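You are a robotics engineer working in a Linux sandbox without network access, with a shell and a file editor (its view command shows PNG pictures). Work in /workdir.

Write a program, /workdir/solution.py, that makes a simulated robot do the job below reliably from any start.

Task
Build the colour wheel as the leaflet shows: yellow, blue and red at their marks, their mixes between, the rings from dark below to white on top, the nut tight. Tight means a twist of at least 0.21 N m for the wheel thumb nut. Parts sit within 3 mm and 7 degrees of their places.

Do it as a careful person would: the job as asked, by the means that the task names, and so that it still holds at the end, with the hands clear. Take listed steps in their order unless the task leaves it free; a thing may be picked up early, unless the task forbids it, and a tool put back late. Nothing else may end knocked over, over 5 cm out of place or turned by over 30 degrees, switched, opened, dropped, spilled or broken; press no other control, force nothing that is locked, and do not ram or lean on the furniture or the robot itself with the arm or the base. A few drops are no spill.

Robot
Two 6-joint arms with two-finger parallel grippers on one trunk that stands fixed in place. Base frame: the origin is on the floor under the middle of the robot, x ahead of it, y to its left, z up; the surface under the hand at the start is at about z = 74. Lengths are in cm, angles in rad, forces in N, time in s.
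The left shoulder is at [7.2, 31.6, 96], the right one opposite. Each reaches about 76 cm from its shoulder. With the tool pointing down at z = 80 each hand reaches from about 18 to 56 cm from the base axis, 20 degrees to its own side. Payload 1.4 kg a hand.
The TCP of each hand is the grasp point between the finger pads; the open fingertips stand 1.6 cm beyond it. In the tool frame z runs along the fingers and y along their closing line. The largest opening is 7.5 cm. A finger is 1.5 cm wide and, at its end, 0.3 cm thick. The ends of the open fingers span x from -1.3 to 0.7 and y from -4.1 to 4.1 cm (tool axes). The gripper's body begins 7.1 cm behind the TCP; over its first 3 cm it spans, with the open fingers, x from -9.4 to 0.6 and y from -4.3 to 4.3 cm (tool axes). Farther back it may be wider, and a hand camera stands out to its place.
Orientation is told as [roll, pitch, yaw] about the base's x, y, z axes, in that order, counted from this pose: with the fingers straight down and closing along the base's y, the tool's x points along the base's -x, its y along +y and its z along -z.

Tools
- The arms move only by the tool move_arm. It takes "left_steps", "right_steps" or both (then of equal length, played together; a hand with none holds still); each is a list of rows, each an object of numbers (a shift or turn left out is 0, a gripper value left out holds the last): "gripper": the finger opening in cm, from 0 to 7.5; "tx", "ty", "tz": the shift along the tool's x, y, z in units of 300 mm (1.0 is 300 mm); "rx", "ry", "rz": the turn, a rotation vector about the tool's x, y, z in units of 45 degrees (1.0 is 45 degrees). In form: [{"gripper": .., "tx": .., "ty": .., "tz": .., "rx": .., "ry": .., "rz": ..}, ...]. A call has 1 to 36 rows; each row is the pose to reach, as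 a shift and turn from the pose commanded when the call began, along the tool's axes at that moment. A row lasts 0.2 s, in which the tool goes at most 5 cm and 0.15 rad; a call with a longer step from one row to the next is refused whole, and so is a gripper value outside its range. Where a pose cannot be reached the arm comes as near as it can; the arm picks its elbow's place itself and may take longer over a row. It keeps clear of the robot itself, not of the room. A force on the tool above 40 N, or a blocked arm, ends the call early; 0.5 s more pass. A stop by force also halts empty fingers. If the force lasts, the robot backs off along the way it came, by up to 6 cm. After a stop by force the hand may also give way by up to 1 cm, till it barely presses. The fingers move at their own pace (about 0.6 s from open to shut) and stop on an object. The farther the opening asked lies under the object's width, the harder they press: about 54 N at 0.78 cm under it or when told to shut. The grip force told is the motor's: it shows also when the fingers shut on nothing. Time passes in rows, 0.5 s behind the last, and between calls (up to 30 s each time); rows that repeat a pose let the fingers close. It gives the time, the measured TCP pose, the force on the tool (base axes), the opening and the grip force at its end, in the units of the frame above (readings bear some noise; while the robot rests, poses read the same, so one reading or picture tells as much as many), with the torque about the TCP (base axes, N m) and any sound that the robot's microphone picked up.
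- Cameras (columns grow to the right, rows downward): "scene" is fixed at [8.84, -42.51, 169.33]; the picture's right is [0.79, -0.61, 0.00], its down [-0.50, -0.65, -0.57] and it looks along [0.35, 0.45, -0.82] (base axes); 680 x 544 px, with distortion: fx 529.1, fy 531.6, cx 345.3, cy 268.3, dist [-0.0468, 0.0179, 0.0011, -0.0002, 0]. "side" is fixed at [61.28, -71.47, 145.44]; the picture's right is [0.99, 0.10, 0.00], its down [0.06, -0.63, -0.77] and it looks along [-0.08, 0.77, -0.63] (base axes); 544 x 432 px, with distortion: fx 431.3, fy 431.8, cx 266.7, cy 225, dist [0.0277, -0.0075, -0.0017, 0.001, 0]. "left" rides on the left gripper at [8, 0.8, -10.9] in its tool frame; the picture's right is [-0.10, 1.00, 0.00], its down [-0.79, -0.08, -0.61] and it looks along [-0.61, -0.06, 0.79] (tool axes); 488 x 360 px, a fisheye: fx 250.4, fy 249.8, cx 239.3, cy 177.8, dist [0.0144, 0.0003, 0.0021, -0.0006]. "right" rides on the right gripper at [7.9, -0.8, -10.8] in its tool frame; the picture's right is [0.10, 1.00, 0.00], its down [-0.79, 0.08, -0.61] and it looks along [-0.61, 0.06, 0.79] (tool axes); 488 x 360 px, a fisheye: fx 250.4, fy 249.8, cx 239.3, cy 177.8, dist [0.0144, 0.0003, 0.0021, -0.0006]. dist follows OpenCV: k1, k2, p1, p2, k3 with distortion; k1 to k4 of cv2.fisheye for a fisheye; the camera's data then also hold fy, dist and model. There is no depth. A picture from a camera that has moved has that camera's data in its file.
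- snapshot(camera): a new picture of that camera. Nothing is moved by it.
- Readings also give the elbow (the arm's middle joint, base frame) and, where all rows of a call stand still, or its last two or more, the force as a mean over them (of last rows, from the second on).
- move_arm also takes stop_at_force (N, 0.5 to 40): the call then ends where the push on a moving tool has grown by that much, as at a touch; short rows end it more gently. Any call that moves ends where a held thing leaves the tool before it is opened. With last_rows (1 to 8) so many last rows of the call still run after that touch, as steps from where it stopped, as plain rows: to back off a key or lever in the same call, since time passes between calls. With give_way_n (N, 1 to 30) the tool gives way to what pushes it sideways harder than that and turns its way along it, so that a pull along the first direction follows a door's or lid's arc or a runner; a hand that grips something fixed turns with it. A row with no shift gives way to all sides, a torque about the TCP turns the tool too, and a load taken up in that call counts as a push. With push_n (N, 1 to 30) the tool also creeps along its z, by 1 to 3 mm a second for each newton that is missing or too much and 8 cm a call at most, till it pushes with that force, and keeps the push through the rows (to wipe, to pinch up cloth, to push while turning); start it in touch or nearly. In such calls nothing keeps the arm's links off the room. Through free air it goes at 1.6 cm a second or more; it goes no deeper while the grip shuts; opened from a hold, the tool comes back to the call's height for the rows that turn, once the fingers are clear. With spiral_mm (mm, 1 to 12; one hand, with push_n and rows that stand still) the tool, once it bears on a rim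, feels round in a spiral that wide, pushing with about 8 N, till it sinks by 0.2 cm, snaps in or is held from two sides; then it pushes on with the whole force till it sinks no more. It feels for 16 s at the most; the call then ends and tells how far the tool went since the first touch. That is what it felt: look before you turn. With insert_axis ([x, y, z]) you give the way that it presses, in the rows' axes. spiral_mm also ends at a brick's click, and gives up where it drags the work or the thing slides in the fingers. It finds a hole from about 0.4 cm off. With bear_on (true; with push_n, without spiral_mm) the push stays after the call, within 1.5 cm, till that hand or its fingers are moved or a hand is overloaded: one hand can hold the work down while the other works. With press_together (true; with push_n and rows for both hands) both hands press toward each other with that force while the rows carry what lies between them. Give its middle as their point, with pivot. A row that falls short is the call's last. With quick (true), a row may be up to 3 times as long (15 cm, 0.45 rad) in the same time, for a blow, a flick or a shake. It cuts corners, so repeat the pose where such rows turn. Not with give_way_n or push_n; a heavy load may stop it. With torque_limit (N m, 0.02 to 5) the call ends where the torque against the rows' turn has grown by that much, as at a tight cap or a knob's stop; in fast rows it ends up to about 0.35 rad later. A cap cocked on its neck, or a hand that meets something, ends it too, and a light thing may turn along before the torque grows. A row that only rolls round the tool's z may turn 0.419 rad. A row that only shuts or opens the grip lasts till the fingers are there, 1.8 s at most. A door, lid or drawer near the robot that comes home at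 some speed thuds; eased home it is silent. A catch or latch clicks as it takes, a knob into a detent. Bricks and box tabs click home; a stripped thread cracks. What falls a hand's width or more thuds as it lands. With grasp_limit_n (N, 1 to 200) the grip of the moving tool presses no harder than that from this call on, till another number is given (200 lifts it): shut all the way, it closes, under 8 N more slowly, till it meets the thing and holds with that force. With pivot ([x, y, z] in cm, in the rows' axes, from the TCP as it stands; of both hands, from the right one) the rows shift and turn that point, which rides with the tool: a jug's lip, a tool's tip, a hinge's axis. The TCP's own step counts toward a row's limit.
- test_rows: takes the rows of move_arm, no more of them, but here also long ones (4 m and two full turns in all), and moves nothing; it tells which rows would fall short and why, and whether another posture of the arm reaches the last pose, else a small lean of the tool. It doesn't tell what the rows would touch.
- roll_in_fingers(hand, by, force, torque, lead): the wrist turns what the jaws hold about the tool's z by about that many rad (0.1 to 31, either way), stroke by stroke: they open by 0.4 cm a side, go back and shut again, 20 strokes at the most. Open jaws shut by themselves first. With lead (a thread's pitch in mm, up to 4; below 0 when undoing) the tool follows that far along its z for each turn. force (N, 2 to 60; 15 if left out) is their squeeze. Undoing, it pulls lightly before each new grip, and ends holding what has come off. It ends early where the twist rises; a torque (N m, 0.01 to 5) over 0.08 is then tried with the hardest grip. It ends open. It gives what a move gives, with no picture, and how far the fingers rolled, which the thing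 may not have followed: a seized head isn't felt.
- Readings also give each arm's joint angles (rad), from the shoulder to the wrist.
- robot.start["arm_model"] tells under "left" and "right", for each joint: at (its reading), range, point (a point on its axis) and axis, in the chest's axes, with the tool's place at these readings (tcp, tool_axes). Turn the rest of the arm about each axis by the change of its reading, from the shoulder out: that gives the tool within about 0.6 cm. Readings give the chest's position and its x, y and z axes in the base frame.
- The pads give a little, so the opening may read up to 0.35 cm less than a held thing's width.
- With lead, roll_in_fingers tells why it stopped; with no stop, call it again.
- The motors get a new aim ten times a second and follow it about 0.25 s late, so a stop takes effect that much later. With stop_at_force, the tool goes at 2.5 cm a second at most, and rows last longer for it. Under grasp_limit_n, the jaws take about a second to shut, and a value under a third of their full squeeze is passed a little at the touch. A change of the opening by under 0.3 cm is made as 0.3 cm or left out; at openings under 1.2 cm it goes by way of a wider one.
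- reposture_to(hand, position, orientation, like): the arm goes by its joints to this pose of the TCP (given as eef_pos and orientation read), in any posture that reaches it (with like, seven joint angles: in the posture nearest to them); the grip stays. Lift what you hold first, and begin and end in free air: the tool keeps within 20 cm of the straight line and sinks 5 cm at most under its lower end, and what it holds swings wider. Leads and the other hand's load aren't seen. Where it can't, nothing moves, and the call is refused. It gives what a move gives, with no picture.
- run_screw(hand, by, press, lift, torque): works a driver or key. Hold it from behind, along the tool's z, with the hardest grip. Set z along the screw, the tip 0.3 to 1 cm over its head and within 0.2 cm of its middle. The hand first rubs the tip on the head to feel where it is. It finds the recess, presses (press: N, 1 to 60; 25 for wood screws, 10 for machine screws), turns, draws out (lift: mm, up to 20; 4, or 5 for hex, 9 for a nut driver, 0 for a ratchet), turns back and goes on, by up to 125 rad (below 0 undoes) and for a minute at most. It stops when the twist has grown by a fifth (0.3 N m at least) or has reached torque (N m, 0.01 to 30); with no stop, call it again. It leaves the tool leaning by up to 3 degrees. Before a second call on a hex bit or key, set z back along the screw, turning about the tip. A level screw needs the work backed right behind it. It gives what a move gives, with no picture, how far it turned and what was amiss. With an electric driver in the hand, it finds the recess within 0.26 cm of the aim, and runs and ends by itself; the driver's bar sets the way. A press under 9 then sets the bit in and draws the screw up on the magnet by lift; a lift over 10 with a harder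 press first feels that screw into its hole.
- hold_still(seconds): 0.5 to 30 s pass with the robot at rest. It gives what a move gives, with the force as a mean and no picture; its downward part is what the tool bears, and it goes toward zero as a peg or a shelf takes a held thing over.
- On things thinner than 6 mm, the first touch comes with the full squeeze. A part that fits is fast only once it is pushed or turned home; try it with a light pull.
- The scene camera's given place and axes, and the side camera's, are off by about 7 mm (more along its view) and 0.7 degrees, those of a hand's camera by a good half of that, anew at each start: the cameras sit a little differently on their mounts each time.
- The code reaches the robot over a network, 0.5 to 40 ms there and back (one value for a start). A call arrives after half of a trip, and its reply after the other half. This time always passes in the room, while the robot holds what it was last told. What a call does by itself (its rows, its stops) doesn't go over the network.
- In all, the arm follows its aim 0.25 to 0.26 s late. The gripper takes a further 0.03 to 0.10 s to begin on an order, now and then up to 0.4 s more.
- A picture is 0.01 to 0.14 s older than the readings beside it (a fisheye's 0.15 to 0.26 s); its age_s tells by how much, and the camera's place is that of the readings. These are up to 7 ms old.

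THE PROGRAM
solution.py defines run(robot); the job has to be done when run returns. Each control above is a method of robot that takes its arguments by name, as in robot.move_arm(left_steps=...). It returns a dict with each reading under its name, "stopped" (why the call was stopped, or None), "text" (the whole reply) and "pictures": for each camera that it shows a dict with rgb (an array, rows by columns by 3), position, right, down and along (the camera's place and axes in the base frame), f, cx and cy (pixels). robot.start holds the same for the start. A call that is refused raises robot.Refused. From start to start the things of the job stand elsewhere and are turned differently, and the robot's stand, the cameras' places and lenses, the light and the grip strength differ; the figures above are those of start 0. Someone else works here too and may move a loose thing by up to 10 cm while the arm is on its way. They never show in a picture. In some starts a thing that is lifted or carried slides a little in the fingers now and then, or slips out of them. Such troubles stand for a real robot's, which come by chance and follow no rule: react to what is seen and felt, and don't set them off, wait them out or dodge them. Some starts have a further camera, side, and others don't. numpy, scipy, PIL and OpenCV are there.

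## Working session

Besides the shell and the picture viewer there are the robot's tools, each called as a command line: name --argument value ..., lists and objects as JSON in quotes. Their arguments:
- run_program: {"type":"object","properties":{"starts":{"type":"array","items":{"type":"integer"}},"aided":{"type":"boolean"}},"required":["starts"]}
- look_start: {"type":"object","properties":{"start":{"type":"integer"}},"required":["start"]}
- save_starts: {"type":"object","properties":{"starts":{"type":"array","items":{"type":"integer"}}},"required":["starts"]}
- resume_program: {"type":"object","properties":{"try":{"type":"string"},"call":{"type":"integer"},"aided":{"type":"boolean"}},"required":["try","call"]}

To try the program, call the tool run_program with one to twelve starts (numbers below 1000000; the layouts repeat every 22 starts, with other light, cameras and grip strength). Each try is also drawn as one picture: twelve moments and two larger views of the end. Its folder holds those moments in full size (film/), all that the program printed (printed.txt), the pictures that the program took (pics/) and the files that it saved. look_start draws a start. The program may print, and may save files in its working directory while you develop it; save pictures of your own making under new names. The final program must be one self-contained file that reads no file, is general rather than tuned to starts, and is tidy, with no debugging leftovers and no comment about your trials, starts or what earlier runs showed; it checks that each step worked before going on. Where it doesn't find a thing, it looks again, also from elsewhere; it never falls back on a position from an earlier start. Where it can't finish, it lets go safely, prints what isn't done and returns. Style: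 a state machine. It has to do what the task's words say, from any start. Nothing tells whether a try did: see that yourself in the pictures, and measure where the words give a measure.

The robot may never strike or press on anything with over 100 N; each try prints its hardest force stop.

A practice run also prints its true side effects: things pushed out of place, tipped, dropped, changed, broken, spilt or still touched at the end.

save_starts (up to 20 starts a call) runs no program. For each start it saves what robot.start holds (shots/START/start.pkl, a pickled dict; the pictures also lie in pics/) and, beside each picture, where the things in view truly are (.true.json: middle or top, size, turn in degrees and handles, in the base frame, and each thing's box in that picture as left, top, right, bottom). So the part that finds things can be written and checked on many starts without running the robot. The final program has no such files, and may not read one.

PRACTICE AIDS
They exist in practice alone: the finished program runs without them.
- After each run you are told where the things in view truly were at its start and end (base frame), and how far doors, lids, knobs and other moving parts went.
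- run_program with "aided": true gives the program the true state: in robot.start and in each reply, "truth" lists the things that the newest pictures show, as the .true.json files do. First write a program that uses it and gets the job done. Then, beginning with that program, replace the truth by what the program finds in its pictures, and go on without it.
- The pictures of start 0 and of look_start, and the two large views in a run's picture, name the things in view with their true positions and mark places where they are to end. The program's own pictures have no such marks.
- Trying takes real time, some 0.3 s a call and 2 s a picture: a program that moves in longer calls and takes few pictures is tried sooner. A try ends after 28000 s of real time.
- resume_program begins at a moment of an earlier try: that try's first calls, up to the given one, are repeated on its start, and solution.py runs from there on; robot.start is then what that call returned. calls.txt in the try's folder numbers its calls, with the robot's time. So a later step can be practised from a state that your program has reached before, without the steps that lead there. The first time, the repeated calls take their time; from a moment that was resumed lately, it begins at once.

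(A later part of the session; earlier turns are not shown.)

run_program --starts '[3,43,28,36,24,34,35,27]'

```text
start 3: the program ran to its end; ended at 1908 s after 786 calls; force stops 0; side effects: none; picture: runs/022_start3/film.png
truly, at the start (base frame, cm): wheel base middle [54.0, 6.0, 80.8], turned -90.0 degrees; yellow colour block middle [53.5, 34.6, 76.1], turned -130.0 degrees; lime colour block middle [43.9, -32.0, 76.1], turned -93.0 degrees; green colour block middle [42.5, 25.6, 76.1], turned -134.0 degrees; teal colour block middle [52.9, -14.0, 76.1], turned -99.0 degrees; blue colour block middle [53.6, 44.3, 76.1], turned -62.0 degrees; indigo colour block middle [41.1, -39.9, 75.4], turned -34.0 degrees; violet colour block middle [72.9, 39.0, 75.7], turned 41.0 degrees; magenta colour block middle [60.9, -38.1, 75.7], turned 179.0 degrees; red colour block middle [35.0, -18.7, 74.9], turned 117.0 degrees; vermilion colour block middle [72.5, 21.9, 75.8], turned -127.0 degrees; orange colour block middle [70.3, -28.1, 76.1], turned -176.0 degrees; amber colour block middle [45.0, 47.5, 76.1], turned -125.0 degrees; black tone ring middle [62.0, -14.0, 76.0], turned -90.0 degrees; umber tone ring middle [53.0, 26.0, 76.0], turned -90.0 degrees; ochre tone ring middle [54.7, -30.2, 76.0], turned -74.0 degrees
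truly, at the end (base frame, cm): wheel base middle [53.9, 6.1, 80.8], turned -67.0 degrees; yellow colour block middle [62.0, 9.6, 77.9], turned -67.0 degrees; lime colour block middle [62.0, 5.1, 77.9], turned -98.0 degrees; green colour block middle [60.7, 0.9, 77.9], turned -127.0 degrees; teal colour block middle [57.1, -1.5, 77.9], turned -158.0 degrees; blue colour block middle [52.8, -2.7, 77.9], turned 172.0 degrees; indigo colour block middle [49.0, -0.4, 77.9], turned 143.0 degrees; violet colour block middle [46.1, 2.7, 77.9], turned 113.0 degrees; magenta colour block middle [45.8, 7.1, 77.9], turned 83.0 degrees; red colour block middle [46.9, 11.4, 77.9], turned 52.0 degrees; vermilion colour block middle [50.7, 13.6, 77.9], turned 23.0 degrees; orange colour block middle [54.9, 14.5, 77.9], turned -7.0 degrees; amber colour block middle [58.8, 12.6, 77.9], turned -37.0 degrees; black tone ring middle [53.9, 6.0, 77.8], turned -51.0 degrees; umber tone ring middle [53.9, 6.1, 79.4], turned -107.0 degrees; ochre tone ring middle [53.9, 6.0, 81.0], turned -22.0 degrees

start 43: the program ran to its end; ended at 2015 s after 832 calls; force stops 0; side effects: none; picture: runs/022_start43/film.png
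truly, at the start (base frame, cm): wheel base middle [54.0, 1.0, 80.8], turned -90.0 degrees; yellow colour block middle [43.8, 41.8, 76.1], turned -150.0 degrees; lime colour block middle [38.6, -34.8, 75.8], turned -44.0 degrees; green colour block middle [36.9, 22.1, 74.9], turned 21.0 degrees; teal colour block middle [43.7, -17.4, 76.1], turned -8.0 degrees; blue colour block middle [53.0, 43.8, 76.1], turned -175.0 degrees; indigo colour block middle [50.7, -44.7, 74.9], turned -169.0 degrees; violet colour block middle [68.2, 20.3, 76.1], turned -110.0 degrees; magenta colour block middle [66.3, -41.9, 76.1], turned -32.0 degrees; red colour block middle [34.9, -17.7, 74.9], turned 16.0 degrees; vermilion colour block middle [65.9, 47.5, 74.9], turned 63.0 degrees; orange colour block middle [67.6, -29.1, 76.1], turned 176.0 degrees; amber colour block middle [35.6, 35.3, 74.9], turned -173.0 degrees; black tone ring middle [59.9, -17.5, 76.0], turned 167.0 degrees; umber tone ring middle [53.0, 21.0, 76.0], turned -90.0 degrees; ochre tone ring middle [53.0, -37.0, 76.0], turned -90.0 degrees
truly, at the end (base frame, cm): wheel base middle [53.2, 1.4, 80.8], turned -72.0 degrees; yellow colour block middle [61.6, 4.2, 77.9], turned -71.0 degrees; lime colour block middle [61.1, -0.3, 77.9], turned -102.0 degrees; green colour block middle [59.5, -4.3, 77.9], turned -133.0 degrees; teal colour block middle [55.7, -6.4, 77.9], turned -163.0 degrees; blue colour block middle [51.3, -7.3, 77.9], turned 168.0 degrees; indigo colour block middle [47.7, -4.7, 77.9], turned 138.0 degrees; violet colour block middle [45.1, -1.3, 77.9], turned 108.0 degrees; magenta colour block middle [45.2, 3.1, 77.9], turned 78.0 degrees; red colour block middle [46.6, 7.3, 77.9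], turned 48.0 degrees; vermilion colour block middle [50.6, 9.1, 77.9], turned 19.0 degrees; orange colour block middle [54.9, 9.7, 77.9], turned -11.0 degrees; amber colour block middle [58.6, 7.5, 77.9], turned -42.0 degrees; black tone ring middle [53.2, 1.4, 77.8], turned -158.0 degrees; umber tone ring middle [53.1, 1.4, 79.4], turned -112.0 degrees; ochre tone ring middle [53.1, 1.4, 81.0], turned -39.0 degrees

start 28: the program ran to its end; ended at 542 s after 194 calls; force stops 0; side effects: none; picture: runs/022_start28/film.png
truly, at the start (base frame, cm): wheel base middle [54.0, 6.0, 80.8], turned -90.0 degrees; yellow colour block middle [36.3, 23.1, 74.9], turned 83.0 degrees; lime colour block middle [46.3, -30.9, 76.1], turned 5.0 degrees; green colour block middle [44.3, 26.1, 76.1], turned -56.0 degrees; teal colour block middle [54.3, -12.1, 76.1], turned 96.0 degrees; blue colour block middle [54.1, 38.1, 76.1], turned -171.0 degrees; indigo colour block middle [43.7, -40.6, 74.9], turned -15.0 degrees; violet colour block middle [72.7, 42.9, 75.8], turned -176.0 degrees; magenta colour block middle [60.9, -39.2, 75.6], turned -141.0 degrees; red colour block middle [35.8, -19.6, 74.9], turned 58.0 degrees; vermilion colour block middle [72.4, 35.2, 75.8], turned -113.0 degrees; orange colour block middle [72.6, -15.5, 75.8], turned 70.0 degrees; amber colour block middle [39.9, 41.4, 76.1], turned -168.0 degrees; black tone ring middle [62.0, -14.0, 76.0], turned -90.0 degrees; umber tone ring middle [53.0, 26.0, 76.0], turned -90.0 degrees; ochre tone ring middle [53.3, -34.4, 76.0], turned -75.0 degrees
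truly, at the end (base frame, cm): wheel base middle [44.5, 6.2, 80.8], turned -74.0 degrees; yellow colour block middle [53.0, 8.6, 77.9], turned -74.0 degrees; lime colour block middle [45.9, -30.9, 76.1], turned 5.0 degrees; green colour block middle [43.8, 26.1, 76.1], turned -56.0 degrees; teal colour block middle [54.0, -12.2, 76.1], turned 96.0 degrees; blue colour block middle [42.3, -2.4, 77.9], turned 166.0 degrees; indigo colour block middle [43.7, -40.6, 74.9], turned -15.0 degrees; violet colour block middle [72.5, 42.9, 75.7], turned -174.0 degrees; magenta colour block middle [60.6, -39.3, 75.6], turned -137.0 degrees; red colour block middle [38.2, 12.4, 77.9], turned 45.0 degrees; vermilion colour block middle [72.3, 35.2, 75.7], turned -113.0 degrees; orange colour block middle [78.8, -22.5, 74.9], turned 60.0 degrees; amber colour block middle [39.5, 41.4, 76.1], turned -168.0 degrees; black tone ring middle [61.6, -14.1, 76.0], turned -90.0 degrees; umber tone ring middle [52.6, 25.9, 76.0], turned -90.0 degrees; ochre tone ring middle [52.9, -34.5, 76.0], turned -75.0 degrees
Not done: these parts are not fitted: orange, violet, green, indigo, teal, lime, amber, vermilion, magenta, black, umber, ochre, sand, white, nut
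Not done: the wheel is not back in its place.

start 36: the program ran to its end; ended at 916 s after 380 calls; force stops 1, the hardest at 40 N; side effects: none; picture: runs/022_start36/film.png
truly, at the start (base frame, cm): wheel base middle [54.0, -4.0, 80.8], turned -90.0 degrees; yellow colour block middle [53.5, 24.6, 76.1], turned -130.0 degrees; lime colour block middle [35.3, -32.6, 74.9], turned 93.0 degrees; green colour block middle [38.7, 37.0, 75.9], turned 6.0 degrees; teal colour block middle [43.8, -22.3, 76.1], turned -63.0 degrees; blue colour block middle [34.6, 28.5, 74.9], turned 128.0 degrees; indigo colour block middle [45.6, -36.1, 76.1], turned -100.0 degrees; violet colour block middle [71.1, 27.1, 76.1], turned 101.0 degrees; magenta colour block middle [59.6, -46.0, 76.1], turned -172.0 degrees; red colour block middle [35.4, -21.1, 74.9], turned -96.0 degrees; vermilion colour block middle [64.8, 13.9, 76.1], turned 25.0 degrees; orange colour block middle [69.9, -22.8, 76.1], turned -99.0 degrees; amber colour block middle [35.4, 18.9, 74.9], turned -139.0 degrees; black tone ring middle [62.0, -22.1, 76.0], turned -120.0 degrees; umber tone ring middle [53.0, 16.0, 76.0], turned -90.0 degrees; ochre tone ring middle [53.0, -42.0, 76.0], turned -90.0 degrees
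truly, at the end (base frame, cm): wheel base middle [44.2, -3.7, 80.8], turned -111.0 degrees; yellow colour block middle [53.0, -2.4, 77.9], turned -81.0 degrees; lime colour block middle [35.3, -32.6, 74.9], turned 93.0 degrees; green colour block middle [38.4, 37.1, 75.9], turned 6.0 degrees; teal colour block middle [43.5, -22.2, 76.1], turned -63.0 degrees; blue colour block middle [41.0, -11.9, 77.9], turned 159.0 degrees; indigo colour block middle [45.3, -36.0, 76.1], turned -100.0 degrees; violet colour block middle [70.9, 27.2, 76.1], turned 101.0 degrees; magenta colour block middle [59.2, -45.9, 76.1], turned -172.0 degrees; red colour block middle [38.7, 3.2, 77.9], turned 38.0 degrees; vermilion colour block middle [64.5, 14.0, 76.1], turned 25.0 degrees; orange colour block middle [34.3, 15.6, 76.3], turned -46.0 degrees; amber colour block middle [35.4, 19.0, 74.9], turned -139.0 degrees; black tone ring middle [61.7, -22.1, 76.0], turned -120.0 degrees; umber tone ring middle [52.7, 16.1, 76.0], turned -90.0 degrees; ochre tone ring middle [52.6, -41.9, 76.0], turned -90.0 degrees
Not done: these parts are not fitted: orange, violet, green, indigo, teal, lime, amber, vermilion, magenta, black, umber, ochre, sand, white, nut
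Not done: the wheel is not back in its place.

start 24: the program ran to its end; ended at 558 s after 196 calls; force stops 0; side effects: none; picture: runs/022_start24/film.png
truly, at the start (base frame, cm): wheel base middle [54.4, -2.4, 80.8], turned -90.0 degrees; yellow colour block middle [34.9, 22.5, 74.9], turned 46.0 degrees; lime colour block middle [53.7, -47.7, 75.5], turned -22.0 degrees; green colour block middle [44.6, 17.8, 76.1], turned -56.0 degrees; teal colour block middle [45.5, -26.4, 76.1], turned -14.0 degrees; blue colour block middle [41.0, 38.4, 76.1], turned -156.0 degrees; indigo colour block middle [37.5, -37.8, 75.5], turned -121.0 degrees; violet colour block middle [69.0, 17.8, 76.1], turned 97.0 degrees; magenta colour block middle [70.7, -27.2, 76.1], turned 150.0 degrees; red colour block middle [36.2, -25.1, 74.9], turned 108.0 degrees; vermilion colour block middle [61.7, 43.4, 75.4], turned 127.0 degrees; orange colour block middle [72.3, -37.5, 76.0], turned -54.0 degrees; amber colour block middle [35.5, 29.7, 74.9], turned -1.0 degrees; black tone ring middle [62.4, -22.4, 76.0], turned -90.0 degrees; umber tone ring middle [53.3, 17.6, 76.0], turned -90.0 degrees; ochre tone ring middle [53.6, -38.6, 76.0], turned 0.0 degrees
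truly, at the end (base frame, cm): wheel base middle [43.2, -2.9, 80.8], turned -113.0 degrees; yellow colour block middle [51.9, -1.8, 77.9], turned -82.0 degrees; lime colour block middle [53.9, -48.1, 74.9], turned -10.0 degrees; green colour block middle [44.2, 17.9, 76.1], turned -56.0 degrees; teal colour block middle [45.0, -26.4, 76.1], turned -14.0 degrees; blue colour block middle [39.7, -11.1, 77.9], turned 158.0 degrees; indigo colour block middle [37.1, -37.7, 75.5], turned -119.0 degrees; violet colour block middle [68.6, 17.8, 76.1], turned 97.0 degrees; magenta colour block middle [70.2, -27.2, 76.1], turned 150.0 degrees; red colour block middle [37.8, 4.1, 77.9], turned 37.0 degrees; vermilion colour block middle [61.5, 43.5, 75.4], turned 123.0 degrees; orange colour block middle [76.5, -36.3, 74.9], turned -89.0 degrees; amber colour block middle [35.5, 29.7, 74.9], turned -1.0 degrees; black tone ring middle [61.9, -22.3, 76.0], turned -90.0 degrees; umber tone ring middle [52.9, 17.7, 76.0], turned -90.0 degrees; ochre tone ring middle [53.1, -38.5, 76.0], turned 0.0 degrees
Not done: these parts are not fitted: orange, violet, green, indigo, teal, lime, amber, vermilion, magenta, black, umber, ochre, sand, white, nut
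Not done: the wheel is not back in its place.

start 34: the program ran to its end; ended at 2195 s after 882 calls; force stops 0; side effects: none; picture: runs/022_start34/film.png
truly, at the start (base frame, cm): wheel base middle [54.0, 16.0, 80.8], turned -90.0 degrees; yellow colour block middle [37.2, 54.4, 75.5], turned 88.0 degrees; lime colour block middle [38.3, -29.2, 74.9], turned 122.0 degrees; green colour block middle [42.1, 38.2, 76.1], turned 3.0 degrees; teal colour block middle [36.8, -5.6, 74.9], turned 77.0 degrees; blue colour block middle [53.6, 54.3, 76.1], turned -62.0 degrees; indigo colour block middle [34.6, -13.4, 74.9], turned 144.0 degrees; violet colour block middle [69.3, 46.2, 76.1], turned -107.0 degrees; magenta colour block middle [68.2, -28.8, 75.6], turned 97.0 degrees; red colour block middle [44.6, -3.8, 76.1], turned -74.0 degrees; vermilion colour block middle [70.4, 58.3, 76.1], turned -140.0 degrees; orange colour block middle [65.6, -13.9, 76.1], turned 154.0 degrees; amber colour block middle [53.0, 44.1, 76.1], turned 57.0 degrees; black tone ring middle [63.4, -5.4, 76.0], turned -52.0 degrees; umber tone ring middle [53.0, 36.0, 76.0], turned -90.0 degrees; ochre tone ring middle [52.5, -25.4, 76.0], turned -10.0 degrees
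truly, at the end (base frame, cm): wheel base middle [51.5, 16.0, 80.8], turned -77.0 degrees; yellow colour block middle [60.1, 18.0, 77.9], turned -77.0 degrees; lime colour block middle [59.3, 13.6, 77.9], turned -106.0 degrees; green colour block middle [57.3, 9.8, 77.9], turned -137.0 degrees; teal colour block middle [53.3, 8.1, 77.9], turned -167.0 degrees; blue colour block middle [48.9, 7.6, 77.9], turned 163.0 degrees; indigo colour block middle [45.5, 10.5, 77.9], turned 133.0 degrees; violet colour block middle [43.2, 14.1, 77.9], turned 103.0 degrees; magenta colour block middle [43.7, 18.4, 77.9], turned 73.0 degrees; red colour block middle [45.5, 22.5, 77.9], turned 44.0 degrees; vermilion colour block middle [49.7, 24.0, 77.9], turned 13.0 degrees; orange colour block middle [54.0, 24.2, 77.9], turned -17.0 degrees; amber colour block middle [57.5, 21.5, 77.9], turned -46.0 degrees; black tone ring middle [51.5, 16.0, 77.8], turned -17.0 degrees; umber tone ring middle [51.5, 16.0, 79.4], turned -121.0 degrees; ochre tone ring middle [51.6, 16.0, 81.0], turned 42.0 degrees

start 35: the program ran to its end; ended at 839 s after 288 calls; force stops 0; side effects: none; picture: runs/022_start35/film.png
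truly, at the start (base frame, cm): wheel base middle [54.0, 16.0, 80.8], turned -90.0 degrees; yellow colour block middle [43.1, 52.8, 76.1], turned -168.0 degrees; lime colour block middle [36.4, -18.9, 75.4], turned -40.0 degrees; green colour block middle [52.1, 45.4, 76.1], turned 117.0 degrees; teal colour block middle [52.9, -4.0, 76.1], turned -99.0 degrees; blue colour block middle [34.7, 41.9, 74.9], turned -124.0 degrees; indigo colour block middle [51.7, -28.7, 75.5], turned 3.0 degrees; violet colour block middle [70.1, 43.6, 76.1], turned -51.0 degrees; magenta colour block middle [69.5, -21.6, 76.1], turned -164.0 degrees; red colour block middle [44.6, -3.8, 76.1], turned -74.0 degrees; vermilion colour block middle [69.2, 59.4, 76.0], turned 26.0 degrees; orange colour block middle [59.5, -16.6, 76.1], turned -80.0 degrees; amber colour block middle [43.1, 61.0, 75.6], turned 31.0 degrees; black tone ring middle [62.0, -4.0, 76.0], turned -90.0 degrees; umber tone ring middle [53.0, 36.0, 76.0], turned -90.0 degrees; ochre tone ring middle [53.0, -22.0, 76.0], turned -90.0 degrees
truly, at the end (base frame, cm): wheel base middle [44.2, 16.2, 80.8], turned -83.0 degrees; yellow colour block middle [53.0, 17.3, 77.9], turned -82.0 degrees; lime colour block middle [36.2, -18.9, 75.4], turned -41.0 degrees; green colour block middle [49.3, 9.5, 77.9], turned -143.0 degrees; teal colour block middle [52.5, -4.0, 76.1], turned -99.0 degrees; blue colour block middle [40.8, 8.1, 77.9], turned 158.0 degrees; indigo colour block middle [51.6, -28.4, 75.9], turned 4.0 degrees; violet colour block middle [35.8, 15.2, 77.9], turned 96.0 degrees; magenta colour block middle [69.0, -21.6, 76.1], turned -164.0 degrees; red colour block middle [38.8, 23.3, 77.9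], turned 38.0 degrees; vermilion colour block middle [68.7, 59.6, 75.9], turned 21.0 degrees; orange colour block middle [47.5, 24.1, 77.9], turned -23.0 degrees; amber colour block middle [42.9, 61.1, 75.6], turned 27.0 degrees; black tone ring middle [61.5, -4.0, 76.0], turned -90.0 degrees; umber tone ring middle [52.5, 36.0, 76.0], turned -90.0 degrees; ochre tone ring middle [52.6, -22.0, 76.0], turned -90.0 degrees
Not done: these parts are not fitted: indigo, teal, lime, amber, vermilion, magenta, black, umber, ochre, sand, white, nut
Not done: the wheel is not back in its place.

start 27: the program ran to its end; ended at 2530 s after 1017 calls; force stops 0; side effects: none; picture: runs/022_start27/film.png
truly, at the start (base frame, cm): wheel base middle [54.0, 6.0, 80.8], turned -90.0 degrees; yellow colour block middle [53.5, 34.6, 76.1], turned -130.0 degrees; lime colour block middle [43.6, -38.0, 75.8], turned -127.0 degrees; green colour block middle [39.6, 27.5, 76.1], turned -105.0 degrees; teal colour block middle [47.9, -12.1, 76.1], turned 71.0 degrees; blue colour block middle [52.6, 45.4, 76.1], turned -5.0 degrees; indigo colour block middle [35.2, -30.8, 74.9], turned -139.0 degrees; violet colour block middle [72.2, 40.8, 75.9], turned -155.0 degrees; magenta colour block middle [69.4, -18.4, 76.1], turned 74.0 degrees; red colour block middle [34.3, -19.9, 74.9], turned -114.0 degrees; vermilion colour block middle [70.7, 23.2, 76.1], turned 101.0 degrees; orange colour block middle [68.1, -28.2, 76.1], turned -152.0 degrees; amber colour block middle [43.1, 50.0, 75.7], turned -100.0 degrees; black tone ring middle [62.0, -14.0, 76.0], turned -90.0 degrees; umber tone ring middle [53.0, 26.0, 76.0], turned -90.0 degrees; ochre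 tone ring middle [52.3, -34.4, 76.0], turned 171.0 degrees
truly, at the end (base frame, cm): wheel base middle [53.1, 6.2, 80.8], turned -67.0 degrees; yellow colour block middle [61.9, 5.1, 77.9], turned -98.0 degrees; lime colour block middle [59.6, 1.2, 77.9], turned -127.0 degrees; green colour block middle [56.4, -1.7, 77.9], turned -157.0 degrees; teal colour block middle [52.1, -1.9, 77.9], turned 174.0 degrees; blue colour block middle [47.8, -0.9, 77.9], turned 144.0 degrees; indigo colour block middle [45.6, 3.0, 77.9], turned 113.0 degrees; violet colour block middle [44.7, 7.2, 77.9], turned 84.0 degrees; magenta colour block middle [46.7, 11.1, 77.9], turned 54.0 degrees; red colour block middle [49.7, 14.3, 77.9], turned 22.0 degrees; vermilion colour block middle [54.1, 14.3, 77.9], turned -7.0 degrees; orange colour block middle [58.2, 12.9, 77.9], turned -37.0 degrees; amber colour block middle [60.6, 9.3, 77.9], turned -67.0 degrees; black tone ring middle [53.1, 6.1, 77.8], turned -53.0 degrees; umber tone ring middle [53.1, 6.2, 79.4], turned -113.0 degrees; ochre tone ring middle [53.1, 6.2, 81.0], turned -130.0 degrees
```

```bash
cd /workdir; ls; ls runs | tail -20; wc -l src/*.py; cat mk.sh
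```

```text
dev
mk.sh
pics
runs
shots
solution.py
src
src_021
src_old1
start0
v
013_start1
014_start1
015_start1
016_start1
017_start1
018_start1
019_start1
020_start1
021_start0
021_start21
021_start3
021_start4
022_start24
022_start27
022_start28
022_start3
022_start34
022_start35
022_start36
022_start43
  217 src/p1_geom.py
  309 src/p2_shapes.py
  189 src/p3_find.py
  211 src/p4_arm.py
  276 src/p5_plan.py
  566 src/p6_job.py
 1768 total
#!/bin/bash
# mk.sh [config file]: builds solution.py with the dev shim
cd /workdir; python - "$@" <<'P'
import sys,glob
s=''.join(open(f).read() for f in sorted(glob.glob('src/p[0-9]*.py')))
if sys.argv[1:]!=['final']: s+=open('dev/shim.py').read().replace('#CONFIG#',open(sys.argv[1]).read() if sys.argv[1:] else '')
compile(s,'s','exec');open('solution.py','w').write(s)
P
```

```bash
cd /workdir; cat src/p1_geom.py src/p2*.py
```

```text
"""Builds the colour wheel: twelve blocks on their pegs, five rings on the post, the nut tight.

Lengths are in cm and angles in rad. Poses are 4 x 4 matrices in the robot's base frame.
"""
import math
from collections import namedtuple
from itertools import product

import cv2
import numpy as np
from scipy.optimize import least_squares, linear_sum_assignment, linprog
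from scipy.spatial import ConvexHull
from scipy.spatial.transform import Rotation

cv2.setNumThreads(1)

# ---------------------------------------------------------------------------- geometry

DEG = math.pi / 180
EX, EY, UP = np.eye(3)
inv = np.linalg.inv
norm = np.linalg.norm


def unit(v):
    return np.asarray(v, float) / (norm(v, axis=-1, keepdims=True) + 1e-12)


def wrap(angle):
    return (angle + math.pi) % (2 * math.pi) - math.pi


def rot(vector):
    return cv2.Rodrigues(np.asarray(vector, float))[0]


def rotvec(R):
    return Rotation.from_matrix(R).as_rotvec()


def pose(R=None, p=(0, 0, 0)):
    T = np.eye(4)
    if R is not None:
        T[:3, :3] = R
    T[:3, 3] = p
    return T


def turn(vector):
    return pose(rot(vector))


def shift(vector):
    return pose(p=vector)


def apply(T, points):
    return np.asarray(points, float) @ T[:3, :3].T + T[:3, 3]


def nudge(T, step):
    """T shifted by step[:3] and turned about its own origin by step[3:], in base axes."""
    return pose(rot(step[3:]) @ T[:3, :3], T[:3, 3] + step[:3])


def offset(T, origin):
    """The step that nudges origin to T."""
    return np.r_[T[:3, 3] - origin[:3, 3], rotvec(T[:3, :3] @ origin[:3, :3].T)]


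def heading(v):
    return math.atan2(v[1], v[0])


def upright(p, yaw):
    return pose(rot(UP * yaw), p)


def level(T, z):
    """T set upright at a height."""
    return upright([T[0, 3], T[1, 3], z], heading(T[:3, 0]))


def raised(T, height):
    return shift(UP * height) @ T


def tilt_of(T):
    return math.acos(min(1.0, abs(T[2, 2])))


# ---------------------------------------------------------------------------- arm kinematics
# Joints: azimuth, shoulder, elbow, wrist pitch, wrist swing, roll.

SHOULDER = {'left': np.array([6.0, 30.0, 96.0]), 'right': np.array([6.0, -30.0, 96.0])}
SIDE = {'left': 1, 'right': -1}
Q_MIN = np.array([-2.583, -1.536, 0.035, -1.536, 0.035, -2.059])
Q_MAX = np.array([2.583, 2.059, 3.054, 1.536, 3.107, 2.059])
UPPER_ARM, FOREARM, FOREARM_BEND = 26.4, math.hypot(24.5, 6), math.atan2(6, 24.5)
TOOL_DOWN = np.diag([-1.0, 1.0, -1.0])


def chain(hand, q):
    """The tool's pose, and a point and the direction of each joint's axis."""
    base = rot(UP * q[0])
    fore = base @ rot(EY * (q[1] + q[2] - math.pi / 2))
    wrist = base @ rot(EY * (q[1] + q[2] + q[3] - math.pi))
    swung = wrist @ rot(EX * (math.pi / 2 - q[4]))
    palm = swung @ rot(UP * -q[5])
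    p1 = SHOULDER[hand] + 2 * base[:, 0]
    p2 = p1 + base @ [UPPER_ARM * math.sin(q[1]), 0, UPPER_ARM * math.cos(q[1])]
    p3 = p2 + fore @ [24.5, 0, 6]
    p4 = p3 - 7.4 * wrist[:, 2]
    points = np.array([SHOULDER[hand], p1, p2, p3, p4, p4])
    axes = np.array([UP, base[:, 1], base[:, 1], base[:, 1], -wrist[:, 0], -swung[:, 2]])
    return pose(palm @ TOOL_DOWN, p4 + palm @ [-4.4, 0, -16.63]), points, axes


def forward(hand, q):
    return chain(hand, q)[0]


def jacobian(hand, q):
    T, points, axes = chain(hand, q)
    return np.c_[np.cross(axes, T[:3, 3] - points), axes].T


def inverse(hand, T):
    """Joint angles for a pose, and by how much the arm could still stretch."""
    wrist = apply(T, [-4.4, 0, -16.63]) - SHOULDER[hand]
    azimuth = heading(wrist)
    palm = rot(UP * -azimuth) @ T[:3, :3] @ TOOL_DOWN
    pitch, swing = math.atan2(palm[0, 2], palm[2, 2]), math.asin(max(-1.0, min(1.0, palm[1, 2])))
    roll = -heading(rot(EX * swing) @ rot(EY * -pitch) @ palm[:, 0])
    x = math.hypot(wrist[0], wrist[1]) + 7.4 * math.sin(pitch) - 2
    z = wrist[2] + 7.4 * math.cos(pitch)
    span = math.hypot(x, z)
    cosine = (span ** 2 - UPPER_ARM ** 2 - FOREARM ** 2) / (2 * UPPER_ARM * FOREARM)
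    bend = math.acos(max(-1.0, min(1.0, cosine)))
    shoulder = math.atan2(x, z) - math.atan2(FOREARM * math.sin(bend), UPPER_ARM + FOREARM * math.cos(bend))
    elbow = bend + FOREARM_BEND
    q = np.array([azimuth, shoulder, elbow, pitch + math.pi - shoulder - elbow, swing + math.pi / 2, roll])
    return q, UPPER_ARM + FOREARM - span


def tool_axes(azimuth, lean, roll=0.0):
    """Fingers down, leaning outward along the azimuth, then rolled."""
    return rot(UP * azimuth) @ rot(EY * -lean) @ rot(UP * roll) @ TOOL_DOWN


# ---------------------------------------------------------------------------- pictures

GAMMA = 2.2


def sample(image, uv):
    """Bilinear lookup of an array of pixel positions."""
    flat = uv.reshape(-1, 2).astype(np.float32)
    grid = np.r_[flat, np.zeros((-len(flat) % 512, 2), np.float32)].reshape(-1, 512, 2)
    values = cv2.remap(image, grid, None, cv2.INTER_LINEAR, borderMode=cv2.BORDER_REPLICATE)
    return values.reshape((-1,) + image.shape[2:])[:len(flat)].reshape(uv.shape[:-1] + image.shape[2:])


class View:
    """A picture with its lens, its camera's pose and a mask of what shows nothing of the scene."""

    def __init__(self, picture):
        self.rgb = np.asarray(picture['rgb'])
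        u, _, vt = np.linalg.svd(np.array([picture['right'], picture['down'], picture['along']], float).T)
        self.T = pose(u @ vt, picture['position'])
        self.focal = np.array([picture['f'], picture.get('fy', picture['f'])])
        self.centre = np.array([picture['cx'], picture['cy']])
        self.dist = np.r_[picture.get('dist', []), np.zeros(5)]
        self.fisheye = picture.get('model') == 'fisheye'
        self.blind = np.ones(self.rgb.shape[:2], np.float32)
        self.blind[3:-3, 3:-3] = 0
        if self.fisheye:
            y, x = np.indices(self.blind.shape)
            self.blind[np.hypot(x - self.centre[0], y - self.centre[1]) > 1.03 * self.focal[0]] = 1
        self.balance(np.array([205.0, 197.0, 180.0]))

    def balance(self, white):
        """Scales the colours so that the wheel's white face reads (1, 1, 1)."""
        image = (self.rgb / white).astype(np.float32)
        self.light = cv2.GaussianBlur(image ** GAMMA, (0, 0), 0.6)
        self.hsv = cv2.cvtColor(cv2.GaussianBlur(image, (0, 0), 0.85), cv2.COLOR_RGB2HSV)

    @property
    def eye(self):
        return self.T[:3, 3]

    def lens(self, X):
        """Pixels of points given in the camera's axes."""
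        k = self.dist
        if self.fisheye:
            radius = np.hypot(X[..., 0], X[..., 1]) + 1e-9
            angle = np.arctan2(radius, X[..., 2])
            a2 = np.minimum(angle ** 2, 2.0)
            gain = angle * (1 + a2 * (k[0] + a2 * (k[1] + a2 * (k[2] + a2 * k[3])))) / radius
            return X[..., :2] * gain[..., None] * self.focal + self.centre
        depth = np.maximum(X[..., 2], 1.0)
        x, y = X[..., 0] / depth, X[..., 1] / depth
        r2 = np.minimum(x * x + y * y, 1.5)
        gain = 1 + r2 * (k[0] + r2 * (k[1] + r2 * k[4]))
        return np.stack([x * gain + 2 * k[2] * x * y + k[3] * (r2 + 2 * x * x),
                         y * gain + k[2] * (r2 + 2 * y * y) + 2 * k[3] * x * y], -1) * self.focal + self.centre

    def project(self, points):
        return self.lens((np.asarray(points, float) - self.eye) @ self.T[:3, :3])

    def cover(self, points, grow):
        """Marks the convex outline of these points as blind."""
        mask = np.zeros(self.blind.shape, np.uint8)
        outline = cv2.convexHull(self.project(points).round().astype(np.int32))
        cv2.fillConvexPoly(mask, outline, 1)
        cv2.polylines(mask, [outline], True, 1, 2 * grow + 1)
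        self.blind[mask > 0] = 1


# ---------------------------------------------------------------------------- shapes

# Colours against the wheel's white: hue and its tolerance (degrees), ranges of saturation and of value.
COLOURS = {
    'yellow': (53, 7, 0.50, 1.1, 0.2, 2.0), 'lime': (74, 12, 0.40, 1.1, 0.14, 2.0),
    'green': (133, 25, 0.33, 1.1, 0.08, 2.0), 'teal': (184, 18, 0.30, 1.1, 0.10, 2.0),
    'blue': (221, 10, 0.35, 1.1, 0.10, 2.0), 'indigo': (242, 11, 0.25, 1.1, 0.08, 2.0),
    'violet': (275, 17, 0.30, 1.1, 0.08, 2.0), 'magenta': (327, 15, 0.35, 1.1, 0.12, 2.0),
    'red': (357.5, 7.5, 0.42, 1.1, 0.12, 2.0), 'vermilion': (11.5, 7, 0.50, 1.1, 0.16, 2.0),
    'orange': (26, 7, 0.56, 1.1, 0.25, 2.0), 'amber': (41, 7, 0.56, 1.1, 0.25, 2.0),
    'black': (0, 999, -0.2, 0.36, 0.01, 0.45), 'umber': (23, 10, 0.24, 0.72, 0.08, 0.70),
    'ochre': (36, 8, 0.47, 0.95, 0.22, 2.0), 'sand': (39, 10, 0.20, 0.60, 0.25, 2.0),
    'white': (0, 999, -0.2, 0.25, 0.30, 2.0), 'nut': (46, 16, 0.16, 1.1, 0.12, 2.0),
    'glint': (0, 999, -0.2, 0.40, 1.05, 3.0), 'peg': (30, 20, 0.22, 1.1, 0.15, 2.0),
    'board': (0, 999, -0.2, 0.17, 0.30, 2.0),
}


def likeness(hsv, colour):
    """How well pixels match a colour, from 0 to 1."""
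    hue, tolerance, pale, strong, dark, bright = colour
    off = ((hsv[..., 0] - hue + 180) % 360 - 180) / tolerance
    saturation = np.minimum(hsv[..., 1] - pale, strong - hsv[..., 1]) / 0.12
    value = np.minimum(hsv[..., 2] / dark - 1, 1 - hsv[..., 2] / bright) / 0.25
    return np.clip(saturation + 0.5, 0, 1) * np.clip(value + 0.5, 0, 1) / (1 + off ** 4)


# What an edge looks like: the border of a colour, the same but also a fold within it,
# darker on its left, lighter on its left, a thin printed line.
BORDER, FOLD, DARK, LIGHT, LINE = range(5)
EDGE = np.dtype([('point', float, 3), ('along', float, 3), ('left', float, 3), ('right', float, 3),
                 ('kind', int), ('colour', float, 6)])


def edge(a, b, count, kind, left=UP, right=-UP, colour='white'):
    """Samples along an edge, with the normals of the faces to its left and right."""
    a, b = np.asarray(a, float), np.asarray(b, float)
    samples = np.zeros(count, EDGE)
    share = (np.arange(count) + 1) / (count + 1) if count > 1 else np.array([0.3])
    samples['point'], samples['along'] = a + share[:, None] * (b - a), unit(b - a)
    samples['left'], samples['right'], samples['kind'], samples['colour'] = left, right, kind, COLOURS[colour]
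    return samples


def loop(corners, z, spacing, kind, up=1, colour='white'):
    """Samples round an outline drawn anticlockwise on a face that looks up or down."""
    corners = np.c_[corners, np.full(len(corners), z)][::up]
    return np.concatenate([edge(a, b, max(1, round(norm(b - a) / spacing)), kind, UP * up, -UP * up, colour)
                           for a, b in zip(corners, np.roll(corners, -1, 0))])


def circle(radius, count):
    angles = np.arange(count) * 2 * math.pi / count
    return np.c_[np.cos(angles), np.sin(angles)] * radius * (1 + (math.pi / count) ** 2 / 2.4)


def oblong(x, half_x, half_y):
    return np.array([[x - half_x, -half_y], [x + half_x, -half_y], [x + half_x, half_y], [x - half_x, half_y]])


def extrude(outline, low, high):
    return np.array([[x, y, z] for z in (low, high) for x, y in outline])


def planes(points):
    equations = ConvexHull(points).equations
    return equations[np.unique(equations.round(4), axis=0, return_index=True)[1]]


class Shape:
    """Edge samples, and the convex solids that can hide them."""

    def __init__(self, edges, solids=()):
        self.edges, self.solids = np.concatenate(edges), list(solids)

    def moved(self, T):
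        edges = self.edges.copy()
        edges['point'] = apply(T, edges['point'])
        for field in ('along', 'left', 'right'):
            edges[field] = edges[field] @ T[:3, :3].T
        return Shape([edges], [solid @ inv(T) for solid in self.solids])

    def __add__(self, other):
        return Shape([self.edges, other.edges], self.solids + other.solids)

    def hidden(self, eye):
        rays, hidden = self.edges['point'] - eye, np.zeros(len(self.edges), bool)
        for solid in self.solids:
            rate = rays @ solid[:, :3].T + 1e-9
            crossing = -(solid[:, :3] @ eye + solid[:, 3] + 0.02) / rate
            hidden |= np.where(rate < 0, crossing, 0).max(1) < np.where(rate > 0, crossing, 1).min(1).clip(None, 1)
        return hidden

    def seen(self, eye):
        """The samples in sight, each running with the face that shows on its left."""
        edges = self.edges[~self.hidden(eye)]
        sight = unit(eye - edges['point'])
        left, right = (sight * edges['left']).sum(1), (sight * edges['right']).sum(1)
        folded = (left > 0) & (right > 0)
        edges['along'][left <= 0] *= -1
        edges['kind'][(edges['kind'] == FOLD) & ~folded] = BORDER
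        flat = (edges['left'] * edges['right']).sum(1) < -0.99
        return edges[np.where(flat, left > 0.1, np.where(folded, (edges['kind'] == FOLD) &
                                                         (np.minimum(left, right) > 0.12), (left > 0) | (right > 0)))]


def prism(outline, low, high, spacing, colour, kind=FOLD, top=True):
    edges, corners = [], np.c_[outline, np.zeros(len(outline))]
    normals = unit(np.cross(np.roll(corners, -1, 0) - corners, UP))
    for i, (a, b) in enumerate(zip(corners, np.roll(corners, -1, 0))):
        count = max(1, round(norm(b - a) / spacing))
        if top:
            edges.append(edge(a + UP * high, b + UP * high, count, kind, UP, normals[i], colour))
        edges.append(edge(b + UP * low, a + UP * low, count, kind, -UP, normals[i], colour))
        edges.append(edge(a + UP * low, a + UP * high, max(2, round((high - low) / spacing)),
                          kind if len(outline) == 4 else BORDER, normals[i - 1], normals[i], colour))
    return Shape(edges, [planes(extrude(outline, low, high))])


TABLE_Z, BOARD_Z, DISC_Z = 74.0, 75.2, 76.9
BOARD_HALF = np.array([16.0, 43.2])
DISC_RADIUS, INNER_RADIUS, PEG_RADIUS, PEG_HEIGHT, POST_HEIGHT = 13.0, 6.23, 8.25, 1.35, 9.5
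HUES = ['yellow', 'lime', 'green', 'teal', 'blue', 'indigo',
        'violet', 'magenta', 'red', 'vermilion', 'orange', 'amber']
RINGS = ['black', 'umber', 'ochre', 'sand', 'white']
LEAFLET_ORDER = ['red', 'blue', 'yellow', 'orange', 'violet', 'green',
                 'indigo', 'teal', 'lime', 'amber', 'vermilion', 'magenta'] + RINGS + ['nut']
WEDGE = math.tan(15 * DEG)


class Part:
    """A block, a ring or the nut: its shape about its middle, its seat on the wheel, and where it is."""

    def __init__(self, name, colour=None):
        self.name, self.colour, self.round = name, COLOURS[colour or name], name not in HUES
        if self.round:
            self.width, self.height = (3.16, 1.4) if name == 'nut' else (4.4, 1.6)
            outline, hole = circle(self.width / 2, 24), circle(0.45 if name == 'nut' else 0.55, 12)
            self.seat = shift(UP * (1.6 * (RINGS + ['nut']).index(name) + self.height / 2))
        else:
            index = HUES.index(name)
            self.width, self.height = (5.3, 3.9, 4.6, 3.9)[index % 4], 1.8
            half, inner = self.width / 2, INNER_RADIUS * WEDGE - 0.092
            outer = inner + self.width * WEDGE
            outline = np.array([[-half, -inner], [half, -outer], [half, outer], [-half, inner]])
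            hole = oblong(2.0 - half, 0.86, 0.46)
            self.seat = turn(UP * -30 * DEG * index) @ shift([INNER_RADIUS + half, 0, 0.9])
        top = self.height / 2
        self.corners = extrude(outline, -top, top)
        self.body = prism(outline, -top + 0.3 * (name == 'nut'), top, 0.5, colour or name)    # the nut has a collar
        self.shape = self.body + Shape([loop(hole, top, 0.3, DARK), loop(hole, -top, 0.3, DARK, -1)])
        self.T = None
        self.fitted = False


def wheel_shape():
    """The bare base about the middle of its face, the yellow mark along x."""
    post = planes(extrude(circle(0.45, 8), 0, POST_HEIGHT))
    shape = Shape([loop(circle(DISC_RADIUS, 120), 0, 1, LIGHT)], [post])
    for index, name in enumerate(HUES):
        near, far = INNER_RADIUS, INNER_RADIUS + Part(name).width
        edges = [edge([near, -near * WEDGE, 0], [near, near * WEDGE, 0], 5, LINE),
                 edge([far, -far * WEDGE, 0], [far, far * WEDGE, 0], 9, LINE),
                 edge([near, near * WEDGE, 0], [near + 3.9, (near + 3.9) * WEDGE, 0], 5, LINE)]
        if index % 4 == 0:
            edges.append(loop([[11.7, -1.8], [12.7, -1.55], [12.7, 1.55], [11.7, 1.8]], 0, 0.5, BORDER, colour=name))
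        peg = prism(oblong(PEG_RADIUS, 0.8, 0.4), 0, 1.2, 0.5, 'peg', BORDER, top=False)
        shape += (Shape(edges) + peg).moved(turn(UP * -30 * DEG * index))
    return shape


# One finger in tool axes, y counted outward from the pad: its outline as the hand camera sees it, and its bulk.
FINGER = np.array([[-3.98, 0.11, -2.55], [-0.42, 0, 1.62], [0.87, 0.07, 1.62], [0.86, 0.66, -1.47], [0.9, 2.09, -5.03]])
FINGER_TIP = np.array([[0.87, 0, 1.62], [0.87, 0.15, 1.62], [-0.42, 0, 1.62], [-0.42, 0.15, 1.62],
                       [0.86, 0.66, -1.5], [0.86, 0, -1.5], [-3.1, 0.1, -1.5], [-3.1, 0.66, -1.5]])
FINGER_ROOT = np.r_[FINGER_TIP[4:], [[0.9, 2.2, -5], [0.9, 2.6, -7], [0.9, 0.2, -7], [-7, 0.2, -5.8], [-7, 2.6, -7]]]
PALM = np.array([[x, y, z] for x, z in ((0.95, -6.2), (0.95, -10), (-3, -13)) for y in np.linspace(-6, 6, 7)])
MOUNT_AXES = np.array([[-0.0975, -0.787, -0.6095], [0.9952, -0.077, -0.0597], [0, -0.6122, 0.7907]])


def finger_points(points, side, opening):
    return (points + [0, opening / 2, 0]) * [1, side, 1]


def finger_shape(opening):
    edges = []
    for side in (1, -1):
        corners = finger_points(FINGER, side, opening)
        for i, count in enumerate((10, 2, 6, 10)):
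            a, b = corners[i:i + 2][::-side]
            edges.append(edge(a, b, count, DARK, EX, -EX))
    return Shape(edges)


def nominal_mount(hand):
    side = SIDE[hand]
    u, _, vt = np.linalg.svd(np.diag([1, side, 1]) @ MOUNT_AXES @ np.diag([side, 1, 1]))
    return pose(u @ vt, [8.02, 0.785 * side, -10.95])


# ---------------------------------------------------------------------------- fitting shapes to pictures

Fit = namedtuple('Fit', 'T support count')
RANDOM = np.random.default_rng(0)


def outward(view, T, edges):
    """Pixels of edge samples, and steps to their right that are as long as the samples look."""
    points = apply(T, edges['point'])
    uv = view.project(points)
    return uv, (view.project(points + 0.02 * edges['along'] @ T[:3, :3].T) - uv)[:, ::-1] * [-1, 1]


def find_edges(view, T, edges, reach):
    """For each sample the best matching edge within reach pixels: its place, normal and weight."""
    uv, normal = outward(view, T, edges)
    normal = unit(normal)
    steps = np.arange(-math.ceil(reach) - 3, math.ceil(reach) + 3.1, 0.5)
    line = uv[:, None] + steps[:, None] * normal[:, None]
    aside = normal[:, None, ::-1] * [-1, 1]
    light = (sample(view.light, line - aside) + sample(view.light, line) + sample(view.light, line + aside)) / 3
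    rgb = light ** (1 / GAMMA)
    like = likeness(cv2.cvtColor(rgb, cv2.COLOR_RGB2HSV), edges['colour'].T[..., None])
    grey, blind = rgb.mean(2), sample(view.blind, line) > 0

    def at(profile, k):
        return profile[:, 6 + k:len(steps) - 6 + k]

    brightness = at(grey, -2) + at(grey, 2) + 0.1
    change = at(rgb, -2) - at(rgb, 2)
    contrast = norm(at(light, -2) - at(light, 2), axis=2)
    ridge = 3 * (np.minimum(at(grey, -5), at(grey, 5)) / 2 + (at(grey, -5) + at(grey, 5)) / 4 - at(grey, 0))
    plain = np.ptp(at(rgb, 0), axis=2) < 0.35 * at(rgb, 0).max(2)
    gate = np.choose(edges['kind'][:, None], [
        at(like, -4) * (1 - 0.6 * at(like, 4)), at(like, -4) * at(like, 4),
        change.sum(2) < 0, at(rgb, -2).min(2) > at(rgb, 2).min(2), plain])
    strength = np.where(edges['kind'][:, None] == LINE, ridge, contrast)
    peak = np.zeros(strength.shape, bool)
    peak[:, 1:-1] = (strength[:, 1:-1] >= strength[:, 2:]) & (strength[:, 1:-1] > strength[:, :-2])
    relative = np.where(edges['kind'][:, None] == LINE, ridge, norm(change, axis=2)) / brightness
    quality = np.clip(relative - 0.04, 0, 0.3) * gate * (peak & ~at(blind, -3) & ~at(blind, 3))
    rows = np.arange(len(edges))
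    best = (quality * np.exp(-(at(steps[None], 0) / reach) ** 2)).argmax(1).clip(1, strength.shape[1] - 2)
    before, top, after = (strength[rows, best + k] for k in (-1, 0, 1))
    fine = np.clip((before - after) / (2 * (before - 2 * top + after) - 1e-9), -0.5, 0.5)
    distance = steps[6 + best] + fine / 2
    in_sight = ~blind[:, len(steps) // 2]
    return uv + normal * distance[:, None], normal, np.clip(quality[rows, best] / 0.1, 0, 1) * in_sight, in_sight


def refine(view, shape, T, spread, prior=None, reaches=(4, 3, 2, 2)):
    """The pose near T that puts the shape's edges on the picture's, weighed against a prior pose."""
    prior = T if prior is None else prior
    stiffness = 1 / np.square(spread)
    for reach in reaches:
        edges = shape.seen(apply(inv(T), view.eye))
        if len(edges) < 4:
            return Fit(T, 0.0, 0)
        target, normal, weight, in_sight = find_edges(view, T, edges, reach)
        for _ in range(3):
            points = apply(T, edges['point'])
            uv = view.project(points)
            error = ((target - uv) * normal).sum(1)
            slope = np.stack([((view.project(points + 0.01 * e) - uv) * normal).sum(1) for e in np.eye(3)], 1) / 0.01
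            J = np.c_[slope, np.cross(points - T[:3, 3], slope)]
            w = weight / (1 + (error / (0.35 * reach)) ** 2) ** 2
            T = nudge(T, np.linalg.solve(J.T @ (J * w[:, None]) + np.diag(stiffness),
                                         J.T @ (w * error) - stiffness * offset(T, prior)))
    agreed = weight / (1 + error ** 4)
    length = norm(outward(view, T, edges)[1], axis=1)
    counted = (in_sight & ((edges['kind'] != FOLD) | (agreed > 0.5))) * length / length.mean()
    return Fit(T, agreed @ counted / max(counted.sum(), 8), int((agreed > 0.3).sum()))


def search(view, shape, field, T, spread, polarity, pivot=None, blur=(0.5, 0.4, 0.3, 0.2), tries=200):
    """Random search about T for a pose whose edges follow a field; polarity tells by kind which side is high."""
    edges = shape.edges[np.isin(shape.edges['kind'], list(polarity)) & ~shape.hidden(apply(inv(T), view.eye))
                        if len(shape.solids) > 1 else np.isin(shape.edges['kind'], list(polarity))]
    edges = edges[::1 + len(edges) // 160]
    pivot = T[:3, 3] if pivot is None else pivot
    sense = np.array([polarity[kind] for kind in edges['kind']])
    flat = (edges['left'] * edges['right']).sum(1) < -0.99
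    layers = np.dstack([field, view.blind]).astype(np.float32)
    pixels_per_cm = view.focal[0] / norm(T[:3, 3] - view.eye)
    mean, covariance = np.zeros(6), np.diag(np.square(spread))
    for index, width in enumerate(blur):
        steps = RANDOM.multivariate_normal(mean, covariance, tries * (3 if index == 0 else 1), method='cholesky')
        steps[0] = mean
        turns = Rotation.from_rotvec(steps[:, 3:]).as_matrix()
        axes = view.T[:3, :3].T @ turns @ T[:3, :3]
        origins = (pivot + turns @ (T[:3, 3] - pivot) + steps[:, :3] - view.eye) @ view.T[:3, :3]
        points, along, left, right = (edges[name] @ axes.transpose(0, 2, 1)
                                      for name in ('point', 'along', 'left', 'right'))
        points = points + origins[:, None]
        facing = ((points * left).sum(2) < 0) * 1.0 - ((points * right).sum(2) < 0) * ~flat
        uv = view.lens(points)
        along = view.lens(points + 0.02 * along) - uv
        length = abs(facing) * norm(along, axis=2) / (0.02 * pixels_per_cm)
        normal = unit(along)[..., ::-1] * [-1, 1] * facing[..., None] * max(1.0, width * pixels_per_cm)
        inside, outside = sample(layers, uv - normal), sample(layers, uv + normal)
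        clear = np.clip(1 - 2 * (inside[..., 1] + outside[..., 1]), 0, 1)
        value = np.clip((inside[..., 0] - outside[..., 0]) * sense, -1, 1) * clear + 0.3 * (1 - clear)
        score = (value * length).sum(1) / (length.sum(1) + 1) - 0.01 * np.square(steps / spread).sum(1)
        elite = steps[np.argsort(-score)[:max(14, tries // 16)]]
        mean, covariance = elite[:7].mean(0), 1.3 * np.cov(elite.T) + np.diag(np.square(spread)) / 200
    R = rot(elite[0, 3:])
    return pose(R @ T[:3, :3], pivot + R @ (T[:3, 3] - pivot) + elite[0, :3]), score.max()
```

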